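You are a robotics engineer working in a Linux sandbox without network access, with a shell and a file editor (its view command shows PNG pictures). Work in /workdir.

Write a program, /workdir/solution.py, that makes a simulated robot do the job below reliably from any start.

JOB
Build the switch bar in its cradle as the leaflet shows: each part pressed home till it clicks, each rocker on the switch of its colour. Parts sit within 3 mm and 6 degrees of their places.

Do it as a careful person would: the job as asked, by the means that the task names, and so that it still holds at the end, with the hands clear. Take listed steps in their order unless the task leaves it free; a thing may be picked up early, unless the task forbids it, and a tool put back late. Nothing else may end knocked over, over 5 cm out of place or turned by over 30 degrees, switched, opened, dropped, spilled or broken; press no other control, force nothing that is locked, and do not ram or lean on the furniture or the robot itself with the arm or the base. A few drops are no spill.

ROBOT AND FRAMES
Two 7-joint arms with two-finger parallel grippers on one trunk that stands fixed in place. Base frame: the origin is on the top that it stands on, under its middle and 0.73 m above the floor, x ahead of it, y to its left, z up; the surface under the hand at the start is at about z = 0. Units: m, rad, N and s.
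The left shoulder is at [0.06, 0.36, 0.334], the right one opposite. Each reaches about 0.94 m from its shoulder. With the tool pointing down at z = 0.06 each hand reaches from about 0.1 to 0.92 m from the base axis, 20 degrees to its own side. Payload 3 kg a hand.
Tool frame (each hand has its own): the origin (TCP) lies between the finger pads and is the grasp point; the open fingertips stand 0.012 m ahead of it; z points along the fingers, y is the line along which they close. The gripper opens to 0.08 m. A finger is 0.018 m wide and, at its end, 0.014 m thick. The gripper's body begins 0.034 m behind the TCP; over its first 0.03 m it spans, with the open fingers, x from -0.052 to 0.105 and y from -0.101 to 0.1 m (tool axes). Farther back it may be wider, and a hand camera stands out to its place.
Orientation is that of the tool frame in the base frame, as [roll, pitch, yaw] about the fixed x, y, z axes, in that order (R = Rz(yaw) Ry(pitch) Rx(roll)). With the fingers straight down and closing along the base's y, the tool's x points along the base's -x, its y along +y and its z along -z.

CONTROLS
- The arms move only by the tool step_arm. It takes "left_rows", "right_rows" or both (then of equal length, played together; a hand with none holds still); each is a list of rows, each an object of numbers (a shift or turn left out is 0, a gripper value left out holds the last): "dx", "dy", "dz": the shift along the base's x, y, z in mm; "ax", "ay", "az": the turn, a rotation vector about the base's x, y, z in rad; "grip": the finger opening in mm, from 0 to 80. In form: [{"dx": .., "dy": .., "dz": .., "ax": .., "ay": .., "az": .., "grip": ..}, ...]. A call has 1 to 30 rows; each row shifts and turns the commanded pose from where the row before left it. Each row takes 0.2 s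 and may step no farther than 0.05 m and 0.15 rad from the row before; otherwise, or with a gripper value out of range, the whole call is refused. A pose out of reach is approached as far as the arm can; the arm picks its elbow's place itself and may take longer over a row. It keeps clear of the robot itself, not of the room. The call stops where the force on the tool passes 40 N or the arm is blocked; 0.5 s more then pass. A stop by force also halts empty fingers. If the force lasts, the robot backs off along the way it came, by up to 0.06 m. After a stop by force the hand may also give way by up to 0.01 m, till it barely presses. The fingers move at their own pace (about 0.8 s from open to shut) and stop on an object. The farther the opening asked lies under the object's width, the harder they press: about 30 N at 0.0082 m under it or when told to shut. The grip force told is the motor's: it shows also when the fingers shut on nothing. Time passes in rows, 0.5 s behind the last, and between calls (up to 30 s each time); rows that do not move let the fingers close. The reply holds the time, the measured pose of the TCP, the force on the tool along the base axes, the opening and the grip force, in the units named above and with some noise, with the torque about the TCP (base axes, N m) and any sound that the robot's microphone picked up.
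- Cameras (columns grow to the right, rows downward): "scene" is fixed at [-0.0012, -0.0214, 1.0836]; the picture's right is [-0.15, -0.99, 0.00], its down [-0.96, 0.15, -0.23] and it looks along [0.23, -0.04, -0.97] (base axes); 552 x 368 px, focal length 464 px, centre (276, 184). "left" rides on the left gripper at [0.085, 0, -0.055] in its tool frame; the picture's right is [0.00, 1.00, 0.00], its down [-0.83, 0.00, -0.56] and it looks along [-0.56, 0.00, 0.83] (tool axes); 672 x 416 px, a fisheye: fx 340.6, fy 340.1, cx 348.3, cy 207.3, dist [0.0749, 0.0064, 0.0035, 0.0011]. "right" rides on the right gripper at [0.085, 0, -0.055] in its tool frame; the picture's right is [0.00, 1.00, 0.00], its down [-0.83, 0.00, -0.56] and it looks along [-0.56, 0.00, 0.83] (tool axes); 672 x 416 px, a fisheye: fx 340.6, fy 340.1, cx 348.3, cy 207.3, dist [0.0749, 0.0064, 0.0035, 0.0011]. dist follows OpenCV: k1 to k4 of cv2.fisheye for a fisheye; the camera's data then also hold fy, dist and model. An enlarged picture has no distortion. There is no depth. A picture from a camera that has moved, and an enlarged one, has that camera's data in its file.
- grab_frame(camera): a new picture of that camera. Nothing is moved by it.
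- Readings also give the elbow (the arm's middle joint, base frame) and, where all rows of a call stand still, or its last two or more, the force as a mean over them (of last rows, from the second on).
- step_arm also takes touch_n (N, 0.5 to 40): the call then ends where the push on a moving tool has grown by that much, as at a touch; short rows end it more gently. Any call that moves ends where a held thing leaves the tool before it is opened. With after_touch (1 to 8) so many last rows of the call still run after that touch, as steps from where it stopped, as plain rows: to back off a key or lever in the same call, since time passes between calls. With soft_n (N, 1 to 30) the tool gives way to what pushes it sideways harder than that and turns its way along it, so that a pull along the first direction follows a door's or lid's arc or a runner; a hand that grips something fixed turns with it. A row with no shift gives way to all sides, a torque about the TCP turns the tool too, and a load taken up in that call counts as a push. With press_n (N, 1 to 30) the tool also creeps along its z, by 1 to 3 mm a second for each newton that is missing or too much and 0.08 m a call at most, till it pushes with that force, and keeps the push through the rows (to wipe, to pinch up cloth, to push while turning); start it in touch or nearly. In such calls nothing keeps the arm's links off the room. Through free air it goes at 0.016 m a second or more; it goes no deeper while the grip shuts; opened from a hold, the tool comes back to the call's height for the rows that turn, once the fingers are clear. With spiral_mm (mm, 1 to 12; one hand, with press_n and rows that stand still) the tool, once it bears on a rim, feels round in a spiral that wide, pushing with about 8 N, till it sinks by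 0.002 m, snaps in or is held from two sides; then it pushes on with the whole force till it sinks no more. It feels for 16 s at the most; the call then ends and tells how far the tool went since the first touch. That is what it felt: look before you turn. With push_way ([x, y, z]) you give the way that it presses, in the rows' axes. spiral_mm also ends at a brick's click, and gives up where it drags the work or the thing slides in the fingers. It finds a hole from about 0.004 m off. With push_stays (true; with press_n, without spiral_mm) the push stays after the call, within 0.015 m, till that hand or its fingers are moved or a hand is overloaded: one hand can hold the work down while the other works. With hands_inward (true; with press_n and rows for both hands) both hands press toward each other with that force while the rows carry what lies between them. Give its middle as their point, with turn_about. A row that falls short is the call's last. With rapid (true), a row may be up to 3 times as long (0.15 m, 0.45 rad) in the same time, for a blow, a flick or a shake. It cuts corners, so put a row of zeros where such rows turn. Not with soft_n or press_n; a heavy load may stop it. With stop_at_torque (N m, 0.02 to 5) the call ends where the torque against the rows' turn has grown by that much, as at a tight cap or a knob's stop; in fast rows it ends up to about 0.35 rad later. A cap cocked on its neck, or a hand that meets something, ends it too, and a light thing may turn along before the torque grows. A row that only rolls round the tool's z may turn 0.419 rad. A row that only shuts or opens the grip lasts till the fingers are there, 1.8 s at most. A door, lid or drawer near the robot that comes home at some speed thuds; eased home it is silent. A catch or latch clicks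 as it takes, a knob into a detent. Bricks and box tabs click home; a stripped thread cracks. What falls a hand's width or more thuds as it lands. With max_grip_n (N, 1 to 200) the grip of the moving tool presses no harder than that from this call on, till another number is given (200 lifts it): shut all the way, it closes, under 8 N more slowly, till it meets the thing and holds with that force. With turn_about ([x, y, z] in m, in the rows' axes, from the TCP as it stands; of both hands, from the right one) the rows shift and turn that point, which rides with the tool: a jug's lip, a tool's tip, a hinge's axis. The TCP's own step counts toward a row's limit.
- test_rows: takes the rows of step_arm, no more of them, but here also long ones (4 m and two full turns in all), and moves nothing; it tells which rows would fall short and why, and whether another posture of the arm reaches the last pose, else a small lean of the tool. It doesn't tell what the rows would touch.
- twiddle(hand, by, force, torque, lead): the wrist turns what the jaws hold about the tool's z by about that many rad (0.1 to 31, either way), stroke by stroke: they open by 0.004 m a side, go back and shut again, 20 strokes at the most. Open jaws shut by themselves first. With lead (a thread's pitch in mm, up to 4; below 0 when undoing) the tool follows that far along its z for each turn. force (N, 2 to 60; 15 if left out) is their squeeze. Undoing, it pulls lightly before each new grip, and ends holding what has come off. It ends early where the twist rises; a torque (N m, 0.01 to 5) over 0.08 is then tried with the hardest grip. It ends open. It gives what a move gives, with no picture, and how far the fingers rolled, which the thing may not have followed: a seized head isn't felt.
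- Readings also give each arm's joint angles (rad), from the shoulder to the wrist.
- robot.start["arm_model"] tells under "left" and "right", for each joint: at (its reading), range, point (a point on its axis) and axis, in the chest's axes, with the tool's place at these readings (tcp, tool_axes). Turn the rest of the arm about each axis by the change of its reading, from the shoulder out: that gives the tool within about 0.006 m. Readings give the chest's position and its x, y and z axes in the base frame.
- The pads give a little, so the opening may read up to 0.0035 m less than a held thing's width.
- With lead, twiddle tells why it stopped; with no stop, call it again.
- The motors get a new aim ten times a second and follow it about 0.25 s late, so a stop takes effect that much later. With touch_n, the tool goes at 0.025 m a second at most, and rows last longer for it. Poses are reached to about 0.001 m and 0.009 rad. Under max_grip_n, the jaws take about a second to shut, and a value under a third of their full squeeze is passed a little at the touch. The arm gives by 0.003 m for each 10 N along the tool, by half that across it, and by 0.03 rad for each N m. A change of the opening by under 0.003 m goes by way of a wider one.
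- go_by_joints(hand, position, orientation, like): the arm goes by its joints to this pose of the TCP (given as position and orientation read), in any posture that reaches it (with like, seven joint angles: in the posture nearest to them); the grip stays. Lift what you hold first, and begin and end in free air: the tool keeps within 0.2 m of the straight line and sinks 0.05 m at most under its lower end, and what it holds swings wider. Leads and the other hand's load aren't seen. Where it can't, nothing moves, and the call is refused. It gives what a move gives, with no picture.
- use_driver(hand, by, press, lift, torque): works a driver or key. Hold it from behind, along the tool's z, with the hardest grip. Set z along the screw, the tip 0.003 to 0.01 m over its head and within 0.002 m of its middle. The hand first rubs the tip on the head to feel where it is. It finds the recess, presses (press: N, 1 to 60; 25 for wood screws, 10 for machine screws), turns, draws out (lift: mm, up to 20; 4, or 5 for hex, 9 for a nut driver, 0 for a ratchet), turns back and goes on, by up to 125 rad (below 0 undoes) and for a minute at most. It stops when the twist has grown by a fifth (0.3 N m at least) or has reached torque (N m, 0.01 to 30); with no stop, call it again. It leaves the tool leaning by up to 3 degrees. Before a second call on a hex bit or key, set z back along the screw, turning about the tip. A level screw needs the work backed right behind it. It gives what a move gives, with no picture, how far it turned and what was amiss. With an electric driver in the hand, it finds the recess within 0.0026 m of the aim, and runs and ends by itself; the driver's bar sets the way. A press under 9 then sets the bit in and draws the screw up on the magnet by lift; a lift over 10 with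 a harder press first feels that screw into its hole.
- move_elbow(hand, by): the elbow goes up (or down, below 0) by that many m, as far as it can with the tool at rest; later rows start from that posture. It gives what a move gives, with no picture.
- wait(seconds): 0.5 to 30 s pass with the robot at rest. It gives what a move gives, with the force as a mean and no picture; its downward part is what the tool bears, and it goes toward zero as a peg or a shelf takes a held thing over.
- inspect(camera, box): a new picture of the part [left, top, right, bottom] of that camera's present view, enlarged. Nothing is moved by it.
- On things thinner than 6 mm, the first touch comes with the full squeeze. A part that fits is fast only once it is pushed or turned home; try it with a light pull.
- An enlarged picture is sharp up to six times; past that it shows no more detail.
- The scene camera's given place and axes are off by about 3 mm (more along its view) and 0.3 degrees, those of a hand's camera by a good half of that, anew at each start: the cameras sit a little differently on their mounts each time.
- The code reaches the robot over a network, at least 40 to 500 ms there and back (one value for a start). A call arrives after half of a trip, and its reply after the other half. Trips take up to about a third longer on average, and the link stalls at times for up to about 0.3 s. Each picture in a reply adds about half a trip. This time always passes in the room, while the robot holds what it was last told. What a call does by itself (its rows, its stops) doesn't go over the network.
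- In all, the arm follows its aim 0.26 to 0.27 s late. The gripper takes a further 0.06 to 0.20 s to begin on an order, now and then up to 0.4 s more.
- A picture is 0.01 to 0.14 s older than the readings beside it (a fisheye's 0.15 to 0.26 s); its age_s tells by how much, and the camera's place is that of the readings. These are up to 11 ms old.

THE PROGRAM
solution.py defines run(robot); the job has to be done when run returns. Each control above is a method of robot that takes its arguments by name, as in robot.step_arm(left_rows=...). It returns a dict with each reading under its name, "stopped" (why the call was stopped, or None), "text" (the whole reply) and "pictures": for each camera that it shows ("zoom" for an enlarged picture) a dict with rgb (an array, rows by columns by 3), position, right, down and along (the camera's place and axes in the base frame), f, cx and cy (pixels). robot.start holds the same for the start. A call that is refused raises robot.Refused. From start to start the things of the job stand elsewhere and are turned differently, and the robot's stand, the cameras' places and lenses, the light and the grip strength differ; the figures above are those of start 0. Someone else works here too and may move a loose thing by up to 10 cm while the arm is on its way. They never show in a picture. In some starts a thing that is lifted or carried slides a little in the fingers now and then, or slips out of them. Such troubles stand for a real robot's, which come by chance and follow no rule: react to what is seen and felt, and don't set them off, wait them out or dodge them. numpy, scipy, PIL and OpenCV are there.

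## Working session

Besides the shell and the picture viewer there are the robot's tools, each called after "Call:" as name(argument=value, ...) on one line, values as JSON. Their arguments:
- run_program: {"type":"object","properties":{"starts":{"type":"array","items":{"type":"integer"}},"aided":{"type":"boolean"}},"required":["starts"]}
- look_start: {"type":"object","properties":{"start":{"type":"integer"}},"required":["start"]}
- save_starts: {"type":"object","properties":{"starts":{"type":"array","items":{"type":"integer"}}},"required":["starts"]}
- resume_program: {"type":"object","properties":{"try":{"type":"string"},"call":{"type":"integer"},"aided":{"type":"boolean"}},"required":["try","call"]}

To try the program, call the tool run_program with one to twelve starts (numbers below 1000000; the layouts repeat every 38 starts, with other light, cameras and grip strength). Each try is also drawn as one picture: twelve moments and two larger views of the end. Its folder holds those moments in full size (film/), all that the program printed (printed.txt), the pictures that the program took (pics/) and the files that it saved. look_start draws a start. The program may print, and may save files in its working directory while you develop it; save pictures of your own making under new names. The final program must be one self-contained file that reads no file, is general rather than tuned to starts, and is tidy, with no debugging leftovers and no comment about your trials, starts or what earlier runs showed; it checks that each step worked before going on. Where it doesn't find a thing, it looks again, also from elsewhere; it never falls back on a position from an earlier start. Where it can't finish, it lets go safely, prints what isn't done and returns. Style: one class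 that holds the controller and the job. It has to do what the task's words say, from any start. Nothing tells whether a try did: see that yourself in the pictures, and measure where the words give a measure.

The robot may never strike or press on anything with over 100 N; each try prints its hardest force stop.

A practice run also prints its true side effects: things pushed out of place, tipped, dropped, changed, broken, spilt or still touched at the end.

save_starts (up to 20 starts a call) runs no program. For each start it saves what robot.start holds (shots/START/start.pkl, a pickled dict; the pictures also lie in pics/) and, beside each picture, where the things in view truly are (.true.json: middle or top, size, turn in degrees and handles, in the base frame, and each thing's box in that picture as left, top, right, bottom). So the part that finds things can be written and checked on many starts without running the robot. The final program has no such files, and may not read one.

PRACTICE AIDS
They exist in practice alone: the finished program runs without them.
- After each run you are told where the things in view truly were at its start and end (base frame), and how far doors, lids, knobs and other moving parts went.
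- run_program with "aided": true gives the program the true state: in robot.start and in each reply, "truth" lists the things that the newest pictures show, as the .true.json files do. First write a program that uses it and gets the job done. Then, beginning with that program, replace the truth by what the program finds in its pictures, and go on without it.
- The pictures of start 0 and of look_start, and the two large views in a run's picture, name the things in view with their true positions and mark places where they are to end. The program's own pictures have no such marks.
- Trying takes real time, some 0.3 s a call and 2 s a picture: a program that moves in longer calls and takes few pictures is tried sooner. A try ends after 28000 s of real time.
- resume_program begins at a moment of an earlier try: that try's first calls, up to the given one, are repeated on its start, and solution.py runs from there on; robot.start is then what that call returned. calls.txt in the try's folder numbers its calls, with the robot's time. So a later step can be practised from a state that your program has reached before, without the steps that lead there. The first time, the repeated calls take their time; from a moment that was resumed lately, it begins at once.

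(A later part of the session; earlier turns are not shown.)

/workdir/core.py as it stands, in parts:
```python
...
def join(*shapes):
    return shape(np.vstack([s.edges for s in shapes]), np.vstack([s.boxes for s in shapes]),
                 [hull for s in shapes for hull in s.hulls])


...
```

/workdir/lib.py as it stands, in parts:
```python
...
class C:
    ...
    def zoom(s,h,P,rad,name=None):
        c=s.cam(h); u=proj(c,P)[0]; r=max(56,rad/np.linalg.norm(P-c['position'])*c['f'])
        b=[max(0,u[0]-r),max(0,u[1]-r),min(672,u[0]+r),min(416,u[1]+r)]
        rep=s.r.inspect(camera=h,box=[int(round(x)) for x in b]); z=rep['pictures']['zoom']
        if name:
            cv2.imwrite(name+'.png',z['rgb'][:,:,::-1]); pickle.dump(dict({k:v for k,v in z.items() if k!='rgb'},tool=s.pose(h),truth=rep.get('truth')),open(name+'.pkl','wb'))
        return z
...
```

View /workdir/v/a.png

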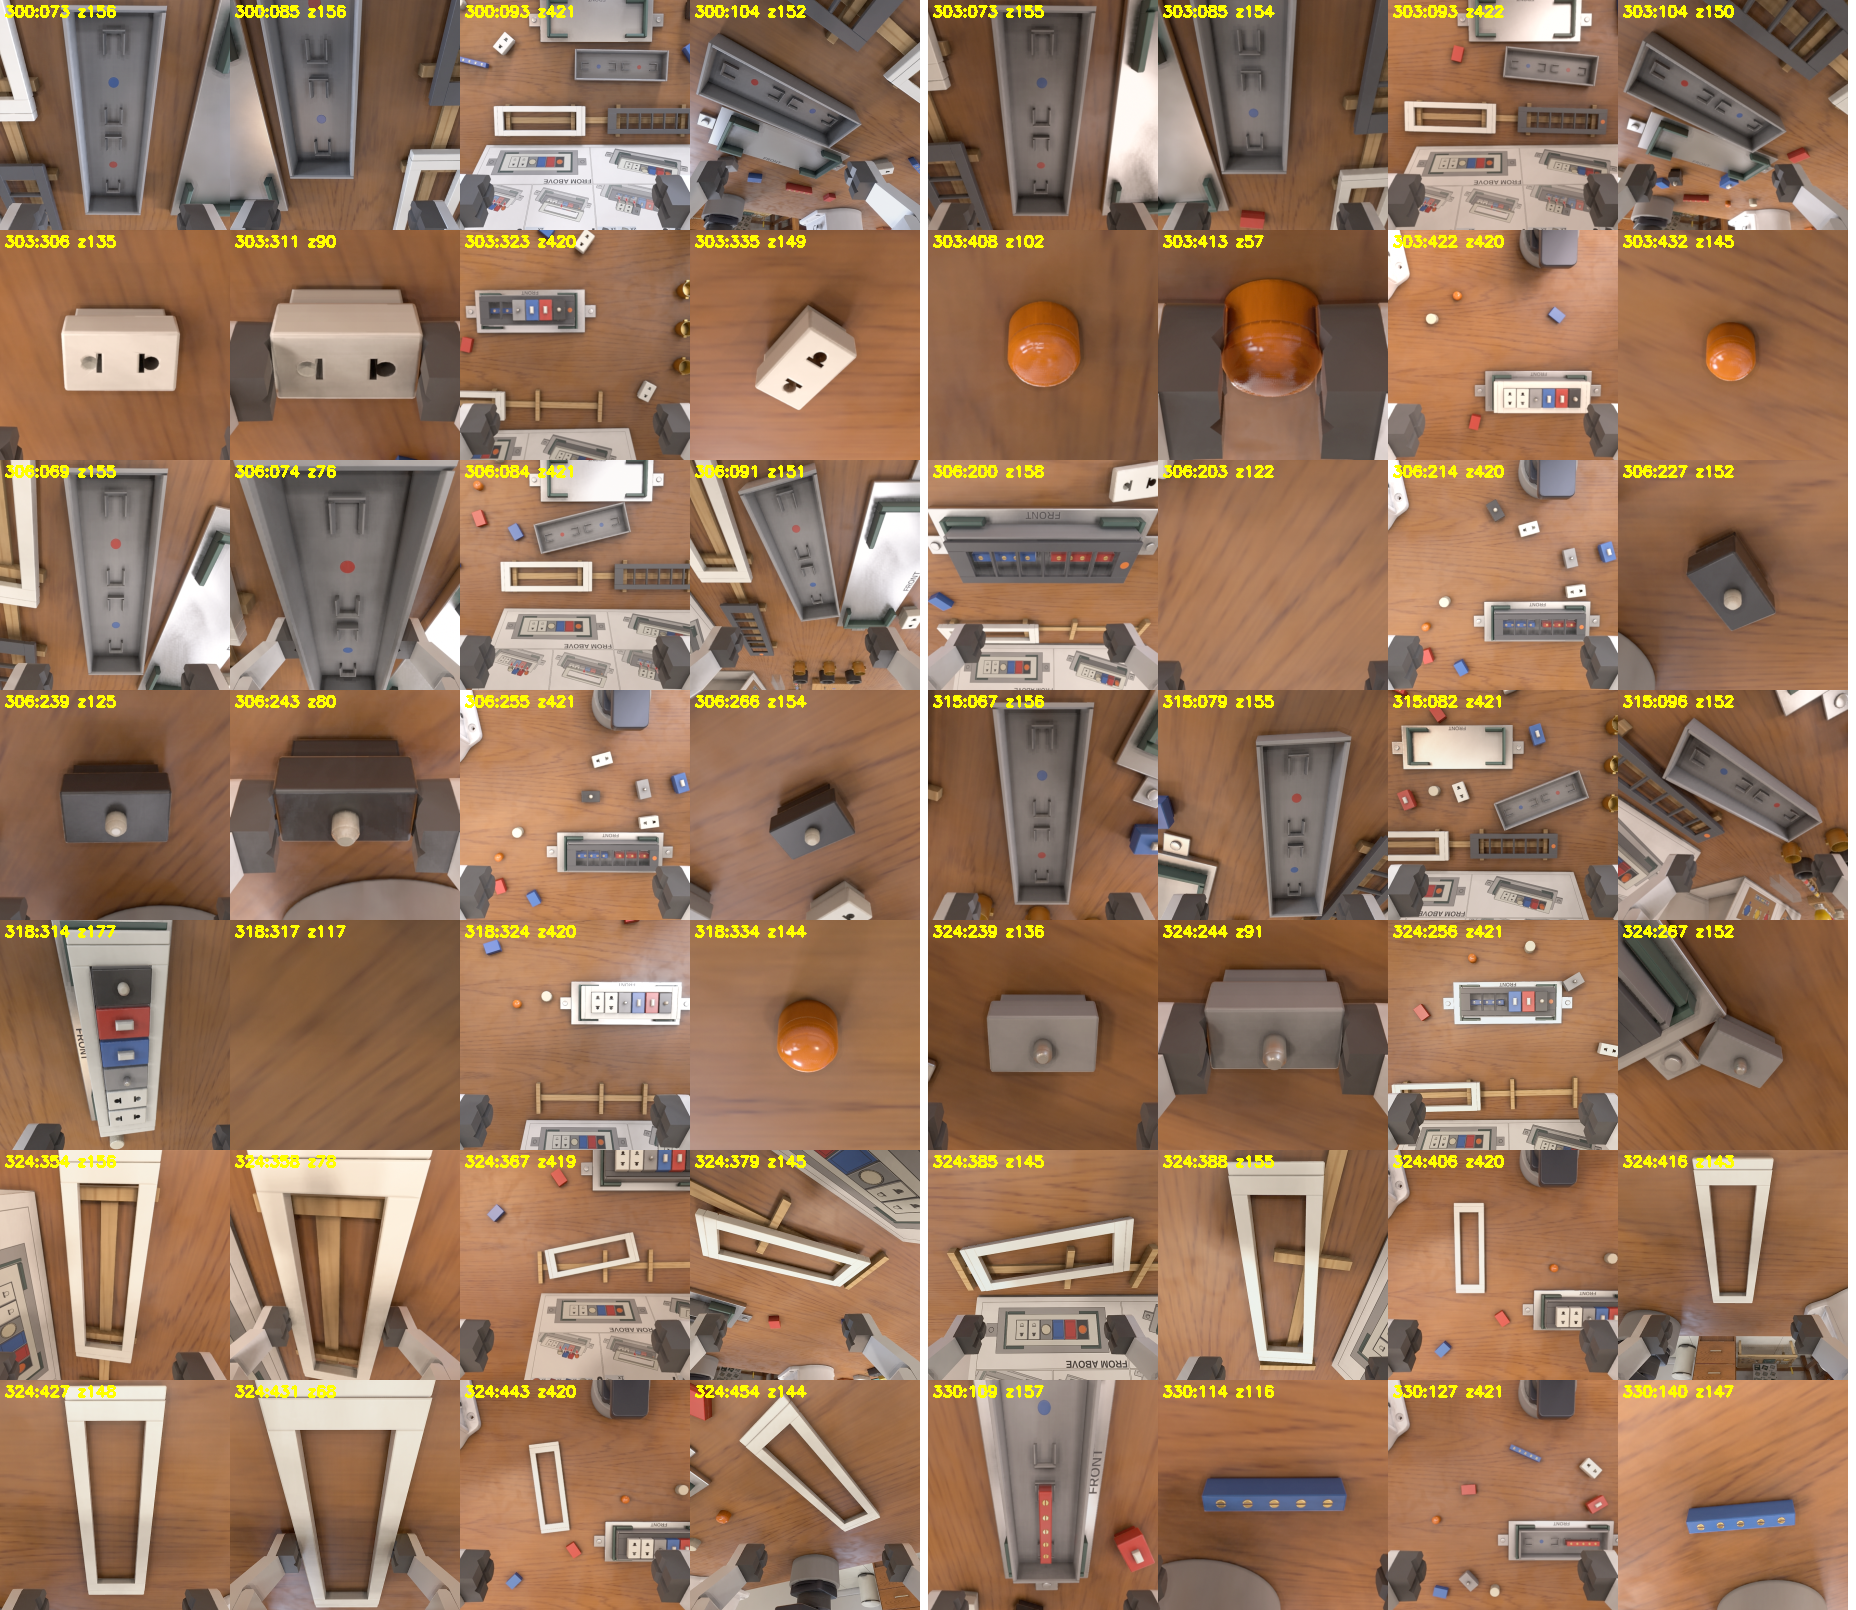

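```bash
cd /workdir && python - <<'E'
for s,a,b in [(300,73,93),(303,73,93),(315,67,82),(303,311,323),(303,413,422),(306,74,84),(306,243,255),(324,244,256),(324,358,367),(324,388,406),(324,431,443),(330,114,127)]:
    C=[l.split() for l in open(f'runs/060_start{s}/calls.txt')]
    print(s,a,' '.join(f"{c[3][:4]}{float(c[1])-float(p[1]):.1f}" for p,c in zip(C[a-2:b],C[a-1:b])))
E
echo reference drops from a logged run; python - <<'E'
for r,t0,t1 in [('057_start113',558,575),('057_start113',618,640),('058_start139',772,790)]:
    C=[l.split() for l in open(f'/workdir/runs/{r}/calls.txt')]
    print(r,' '.join(f"{c[3][:4]}{float(c[1])-float(p[1]):.1f}" for p,c in zip(C,C[1:]) if t0<float(c[1])<t1))
E
for r in runs/060_*; do echo -n "${r: -3}:$(grep -c ' wait' $r/calls.txt) "; done
```

```text
300 73 test0.4 step7.1 step6.3 insp0.4 test0.6 step4.9 insp0.4 test0.6 step3.7 insp0.4 test0.6 step4.9 insp0.4 test9.5 step5.1 insp0.4 step3.6 step3.9 step2.2 insp0.5 step2.4
303 73 test0.4 step7.0 step6.3 insp0.3 test0.5 step4.9 insp0.4 test0.6 step3.6 insp0.4 test0.6 step4.8 insp0.3 test8.0 step5.2 insp0.4 step3.4 step3.9 step1.9 insp0.4 step2.2
315 67 test1.6 step5.2 move1.4 test0.1 step6.8 step2.6 insp0.1 test0.2 step4.6 move1.5 insp0.1 test0.1 step3.5 insp0.1 test0.2 step4.6
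303 311 step1.7 step2.4 step1.7 insp0.3 test1.2 step3.8 insp0.4 step2.0 step3.8 step2.2 insp0.4 step2.2 test0.4
303 413 step3.9 step1.4 insp0.4 step2.2 test0.4 step2.6 insp0.4 step1.9 step3.9 step1.7
306 74 test0.4 step3.6 move1.8 insp0.3 test0.4 step4.7 insp0.3 test8.0 step6.8 insp0.3 step3.5
306 243 test0.2 step4.8 insp0.2 step1.8 step4.5 step1.5 step1.4 step1.6 step2.3 step1.6 insp0.2 test1.0 step5.7
324 244 test0.2 step5.5 step1.8 step2.9 step1.3 step2.2 test0.4 step4.9 move1.2 insp0.1 step2.0 step3.7 step1.4
324 358 test0.2 step5.4 insp0.2 test1.0 step5.5 test0.2 step6.6 step2.9 insp0.1 test0.3
324 388 step2.3 test0.2 step6.6 step1.5 move1.4 test0.1 step5.5 insp0.1 test0.9 step5.5 test0.2 step6.8 step6.7 step4.1 insp0.1 test0.3 step3.4 insp0.2 test0.2
324 431 test2.3 step5.2 move1.5 test0.2 step7.2 step0.9 insp0.1 step1.8 step3.6 step1.3 insp0.2 step1.9 test0.2
330 114 step2.2 insp0.0 test0.1 step3.4 insp0.1 test0.1 step4.6 insp0.1 test7.2 step7.0 insp0.0 step1.6 step3.5 step1.7
reference drops from a logged run
057_start113 step3.7 step2.0 insp0.2 step1.9 test0.2 step1.7 step1.8 step2.3 test0.1 step4.9 insp0.1 test1.2
057_start113 step5.0 insp0.2 step3.0 step3.7 step1.7 step1.9 test0.1 step2.4 step1.9 step2.2 test0.2
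058_start139 step3.8 step1.6 insp0.2 step2.1 test0.3 step3.8 step1.6 step2.4 test0.2
300:1 303:1 306:1 309:1 312:1 315:1 318:1 321:1 324:1 327:1 330:1 333:1 
```

```bash
cd /workdir && python - <<'E'
import glob,os
for s,a,b in [(300,73,93),(303,73,93),(315,67,82),(303,311,323),(303,413,422),(306,74,84),(306,243,255),(324,244,256),(324,358,367),(324,388,406),(324,431,443),(330,114,127)]:
    C=[l.split() for l in open(f'runs/060_start{s}/calls.txt')]
    I=[i for i,c in enumerate(C) if c[3]=='inspect']; P=[int(os.path.basename(p)[:3]) for p in sorted(glob.glob(f'runs/060_start{s}/pics/*zoom.png'))]
    i,j=I[P.index(a)],I[P.index(b)]
    print(s,a,' '.join(f"{c[3][:4]}{float(c[1])-float(p[1]):.1f}" for p,c in zip(C[i-1:j],C[i:j+1])))
E
```

```text
300 73 insp0.4 step3.7 step2.3 step2.5 test0.4 step6.7 test0.4 step7.1 step1.1 insp0.4 test0.7 step7.1 step1.1 test0.4 step6.5 insp0.4
303 73 insp0.3 step3.7 step2.2 step2.5 test0.4 step6.6 test0.4 step7.1 step1.0 insp0.4 test0.8 step6.8 step1.1 test0.4 step6.8 insp0.3
315 67 insp0.2 step3.3 step2.2 step2.2 test0.1 step6.7 step2.6 test0.1 step5.0 insp0.1 test0.4 step4.6 insp0.2
303 311 insp0.3 step2.3 test0.3 step3.0 step1.7 step2.5 test0.3 step6.9 step1.6 go_b6.1 test0.3 step2.5 insp0.3
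303 413 insp0.3 step2.3 step1.7 step2.4 test0.4 step7.0 step3.4 test0.4 step5.7 insp0.3
306 74 insp0.3 step2.1 test0.2 step2.1 step1.8 step2.4 test0.2 step6.4 insp0.2
306 243 insp0.2 step2.1 test0.2 step4.5 step1.8 step2.3 test0.3 step6.7 step1.0 test0.3 step5.6 insp0.2
324 244 insp0.1 step2.0 test0.1 step2.4 step1.5 step2.3 test0.2 step6.6 step2.7 test0.2 step5.2 insp0.2
324 358 insp0.1 step2.0 test0.2 step2.0 step1.9 step2.2 test0.2 step4.9 insp0.1
324 388 insp0.1 step3.2 step3.7 step1.5 step1.8 test0.2 step5.7 step2.1 step2.1 step1.4 step2.3 test0.2 step6.7 step2.7 move1.7 test0.2 step5.4 insp0.2
324 431 insp0.1 step2.0 test0.1 step2.4 step1.6 step2.3 test0.2 step6.6 step1.5 move1.4 test0.1 step5.5 insp0.1
330 114 insp0.1 step1.5 step3.6 step1.7 step1.8 test0.0 step3.0 step1.6 step2.1 test0.1 step6.6 insp0.1
```

```bash
cd /workdir && python - <<'E'
import glob,cv2,numpy as np
ims=[]
for r in sorted(glob.glob('runs/060_*')):
    K=[l.split()[3] for l in open(r+'/calls.txt')]; I=[i for i,k in enumerate(K) if k=='inspect']; P=sorted(glob.glob(r+'/pics/*zoom.png'))
    seats=[n for n in range(1,len(I)) if I[n]-I[n-1]>7 and set(K[I[n-1]+1:I[n]])<={'step_arm','wait'}]
    print(r[-3:],len(seats),end=' | ')
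    im=cv2.resize(((cv2.imread(P[seats[2]])/255.)**.7*255).astype(np.uint8),(300,300),interpolation=cv2.INTER_AREA); cv2.putText(im,r[-3:],(6,22),0,.7,(0,255,255),2); ims.append(im)
cv2.imwrite('v/a.png',np.vstack([np.hstack(ims[i:i+6]) for i in (0,6)]))
E
echo; cmp solution.py runs/060_start333/solution.py && echo "solution.py is the file that was tried"; grep -n 'print(' solution.py; grep -c '^class ' solution.py
```

```text
300 15 | 303 15 | 306 15 | 309 15 | 312 15 | 315 15 | 318 15 | 321 15 | 324 15 | 327 15 | 330 15 | 333 15 | 
solution.py is the file that was tried
1645:                print("The pictures don't show for sure where the cradle is.")
1647:            print("The job was broken off:", trouble)
1652:        print("Not fitted: " + ", ".join(missing) if missing else "The switch bar is built.")
1
```

View /workdir/v/a.png

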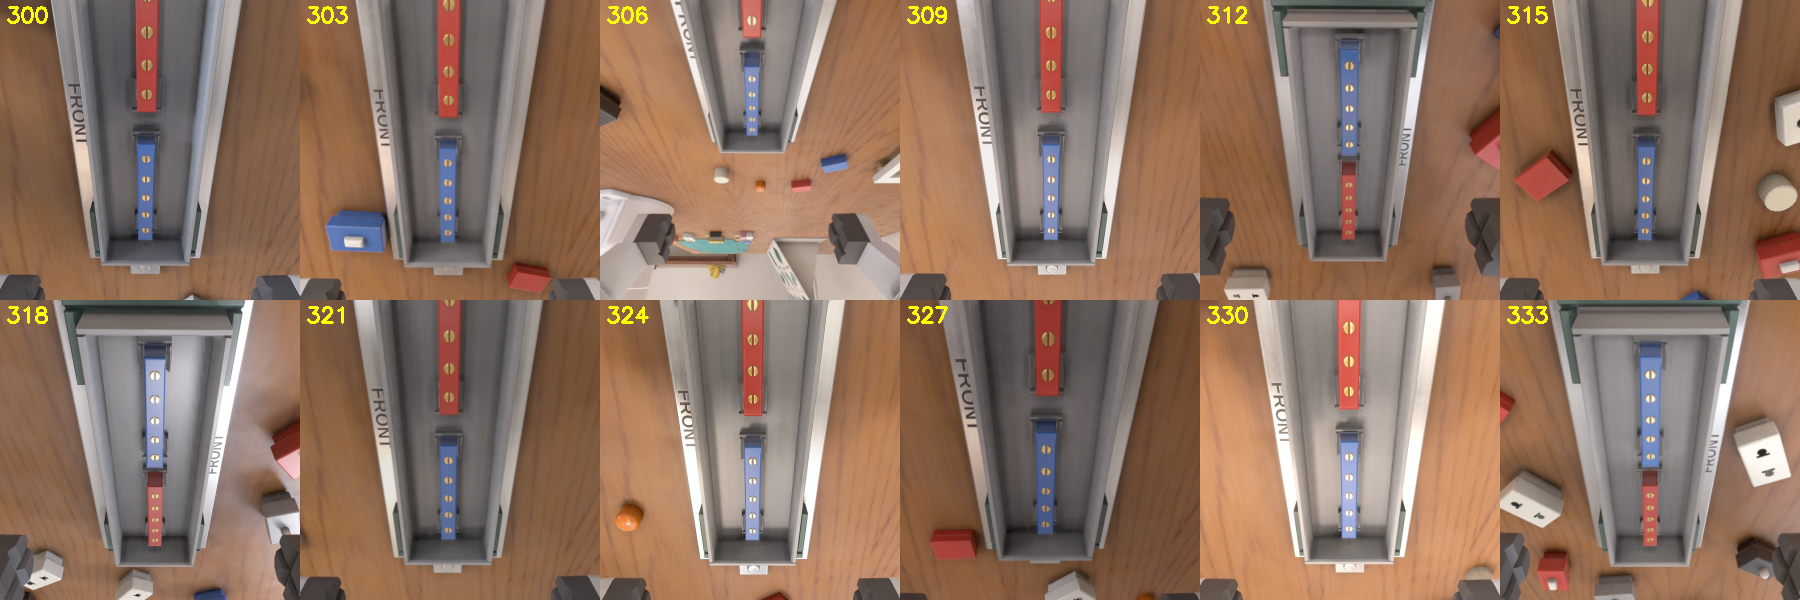

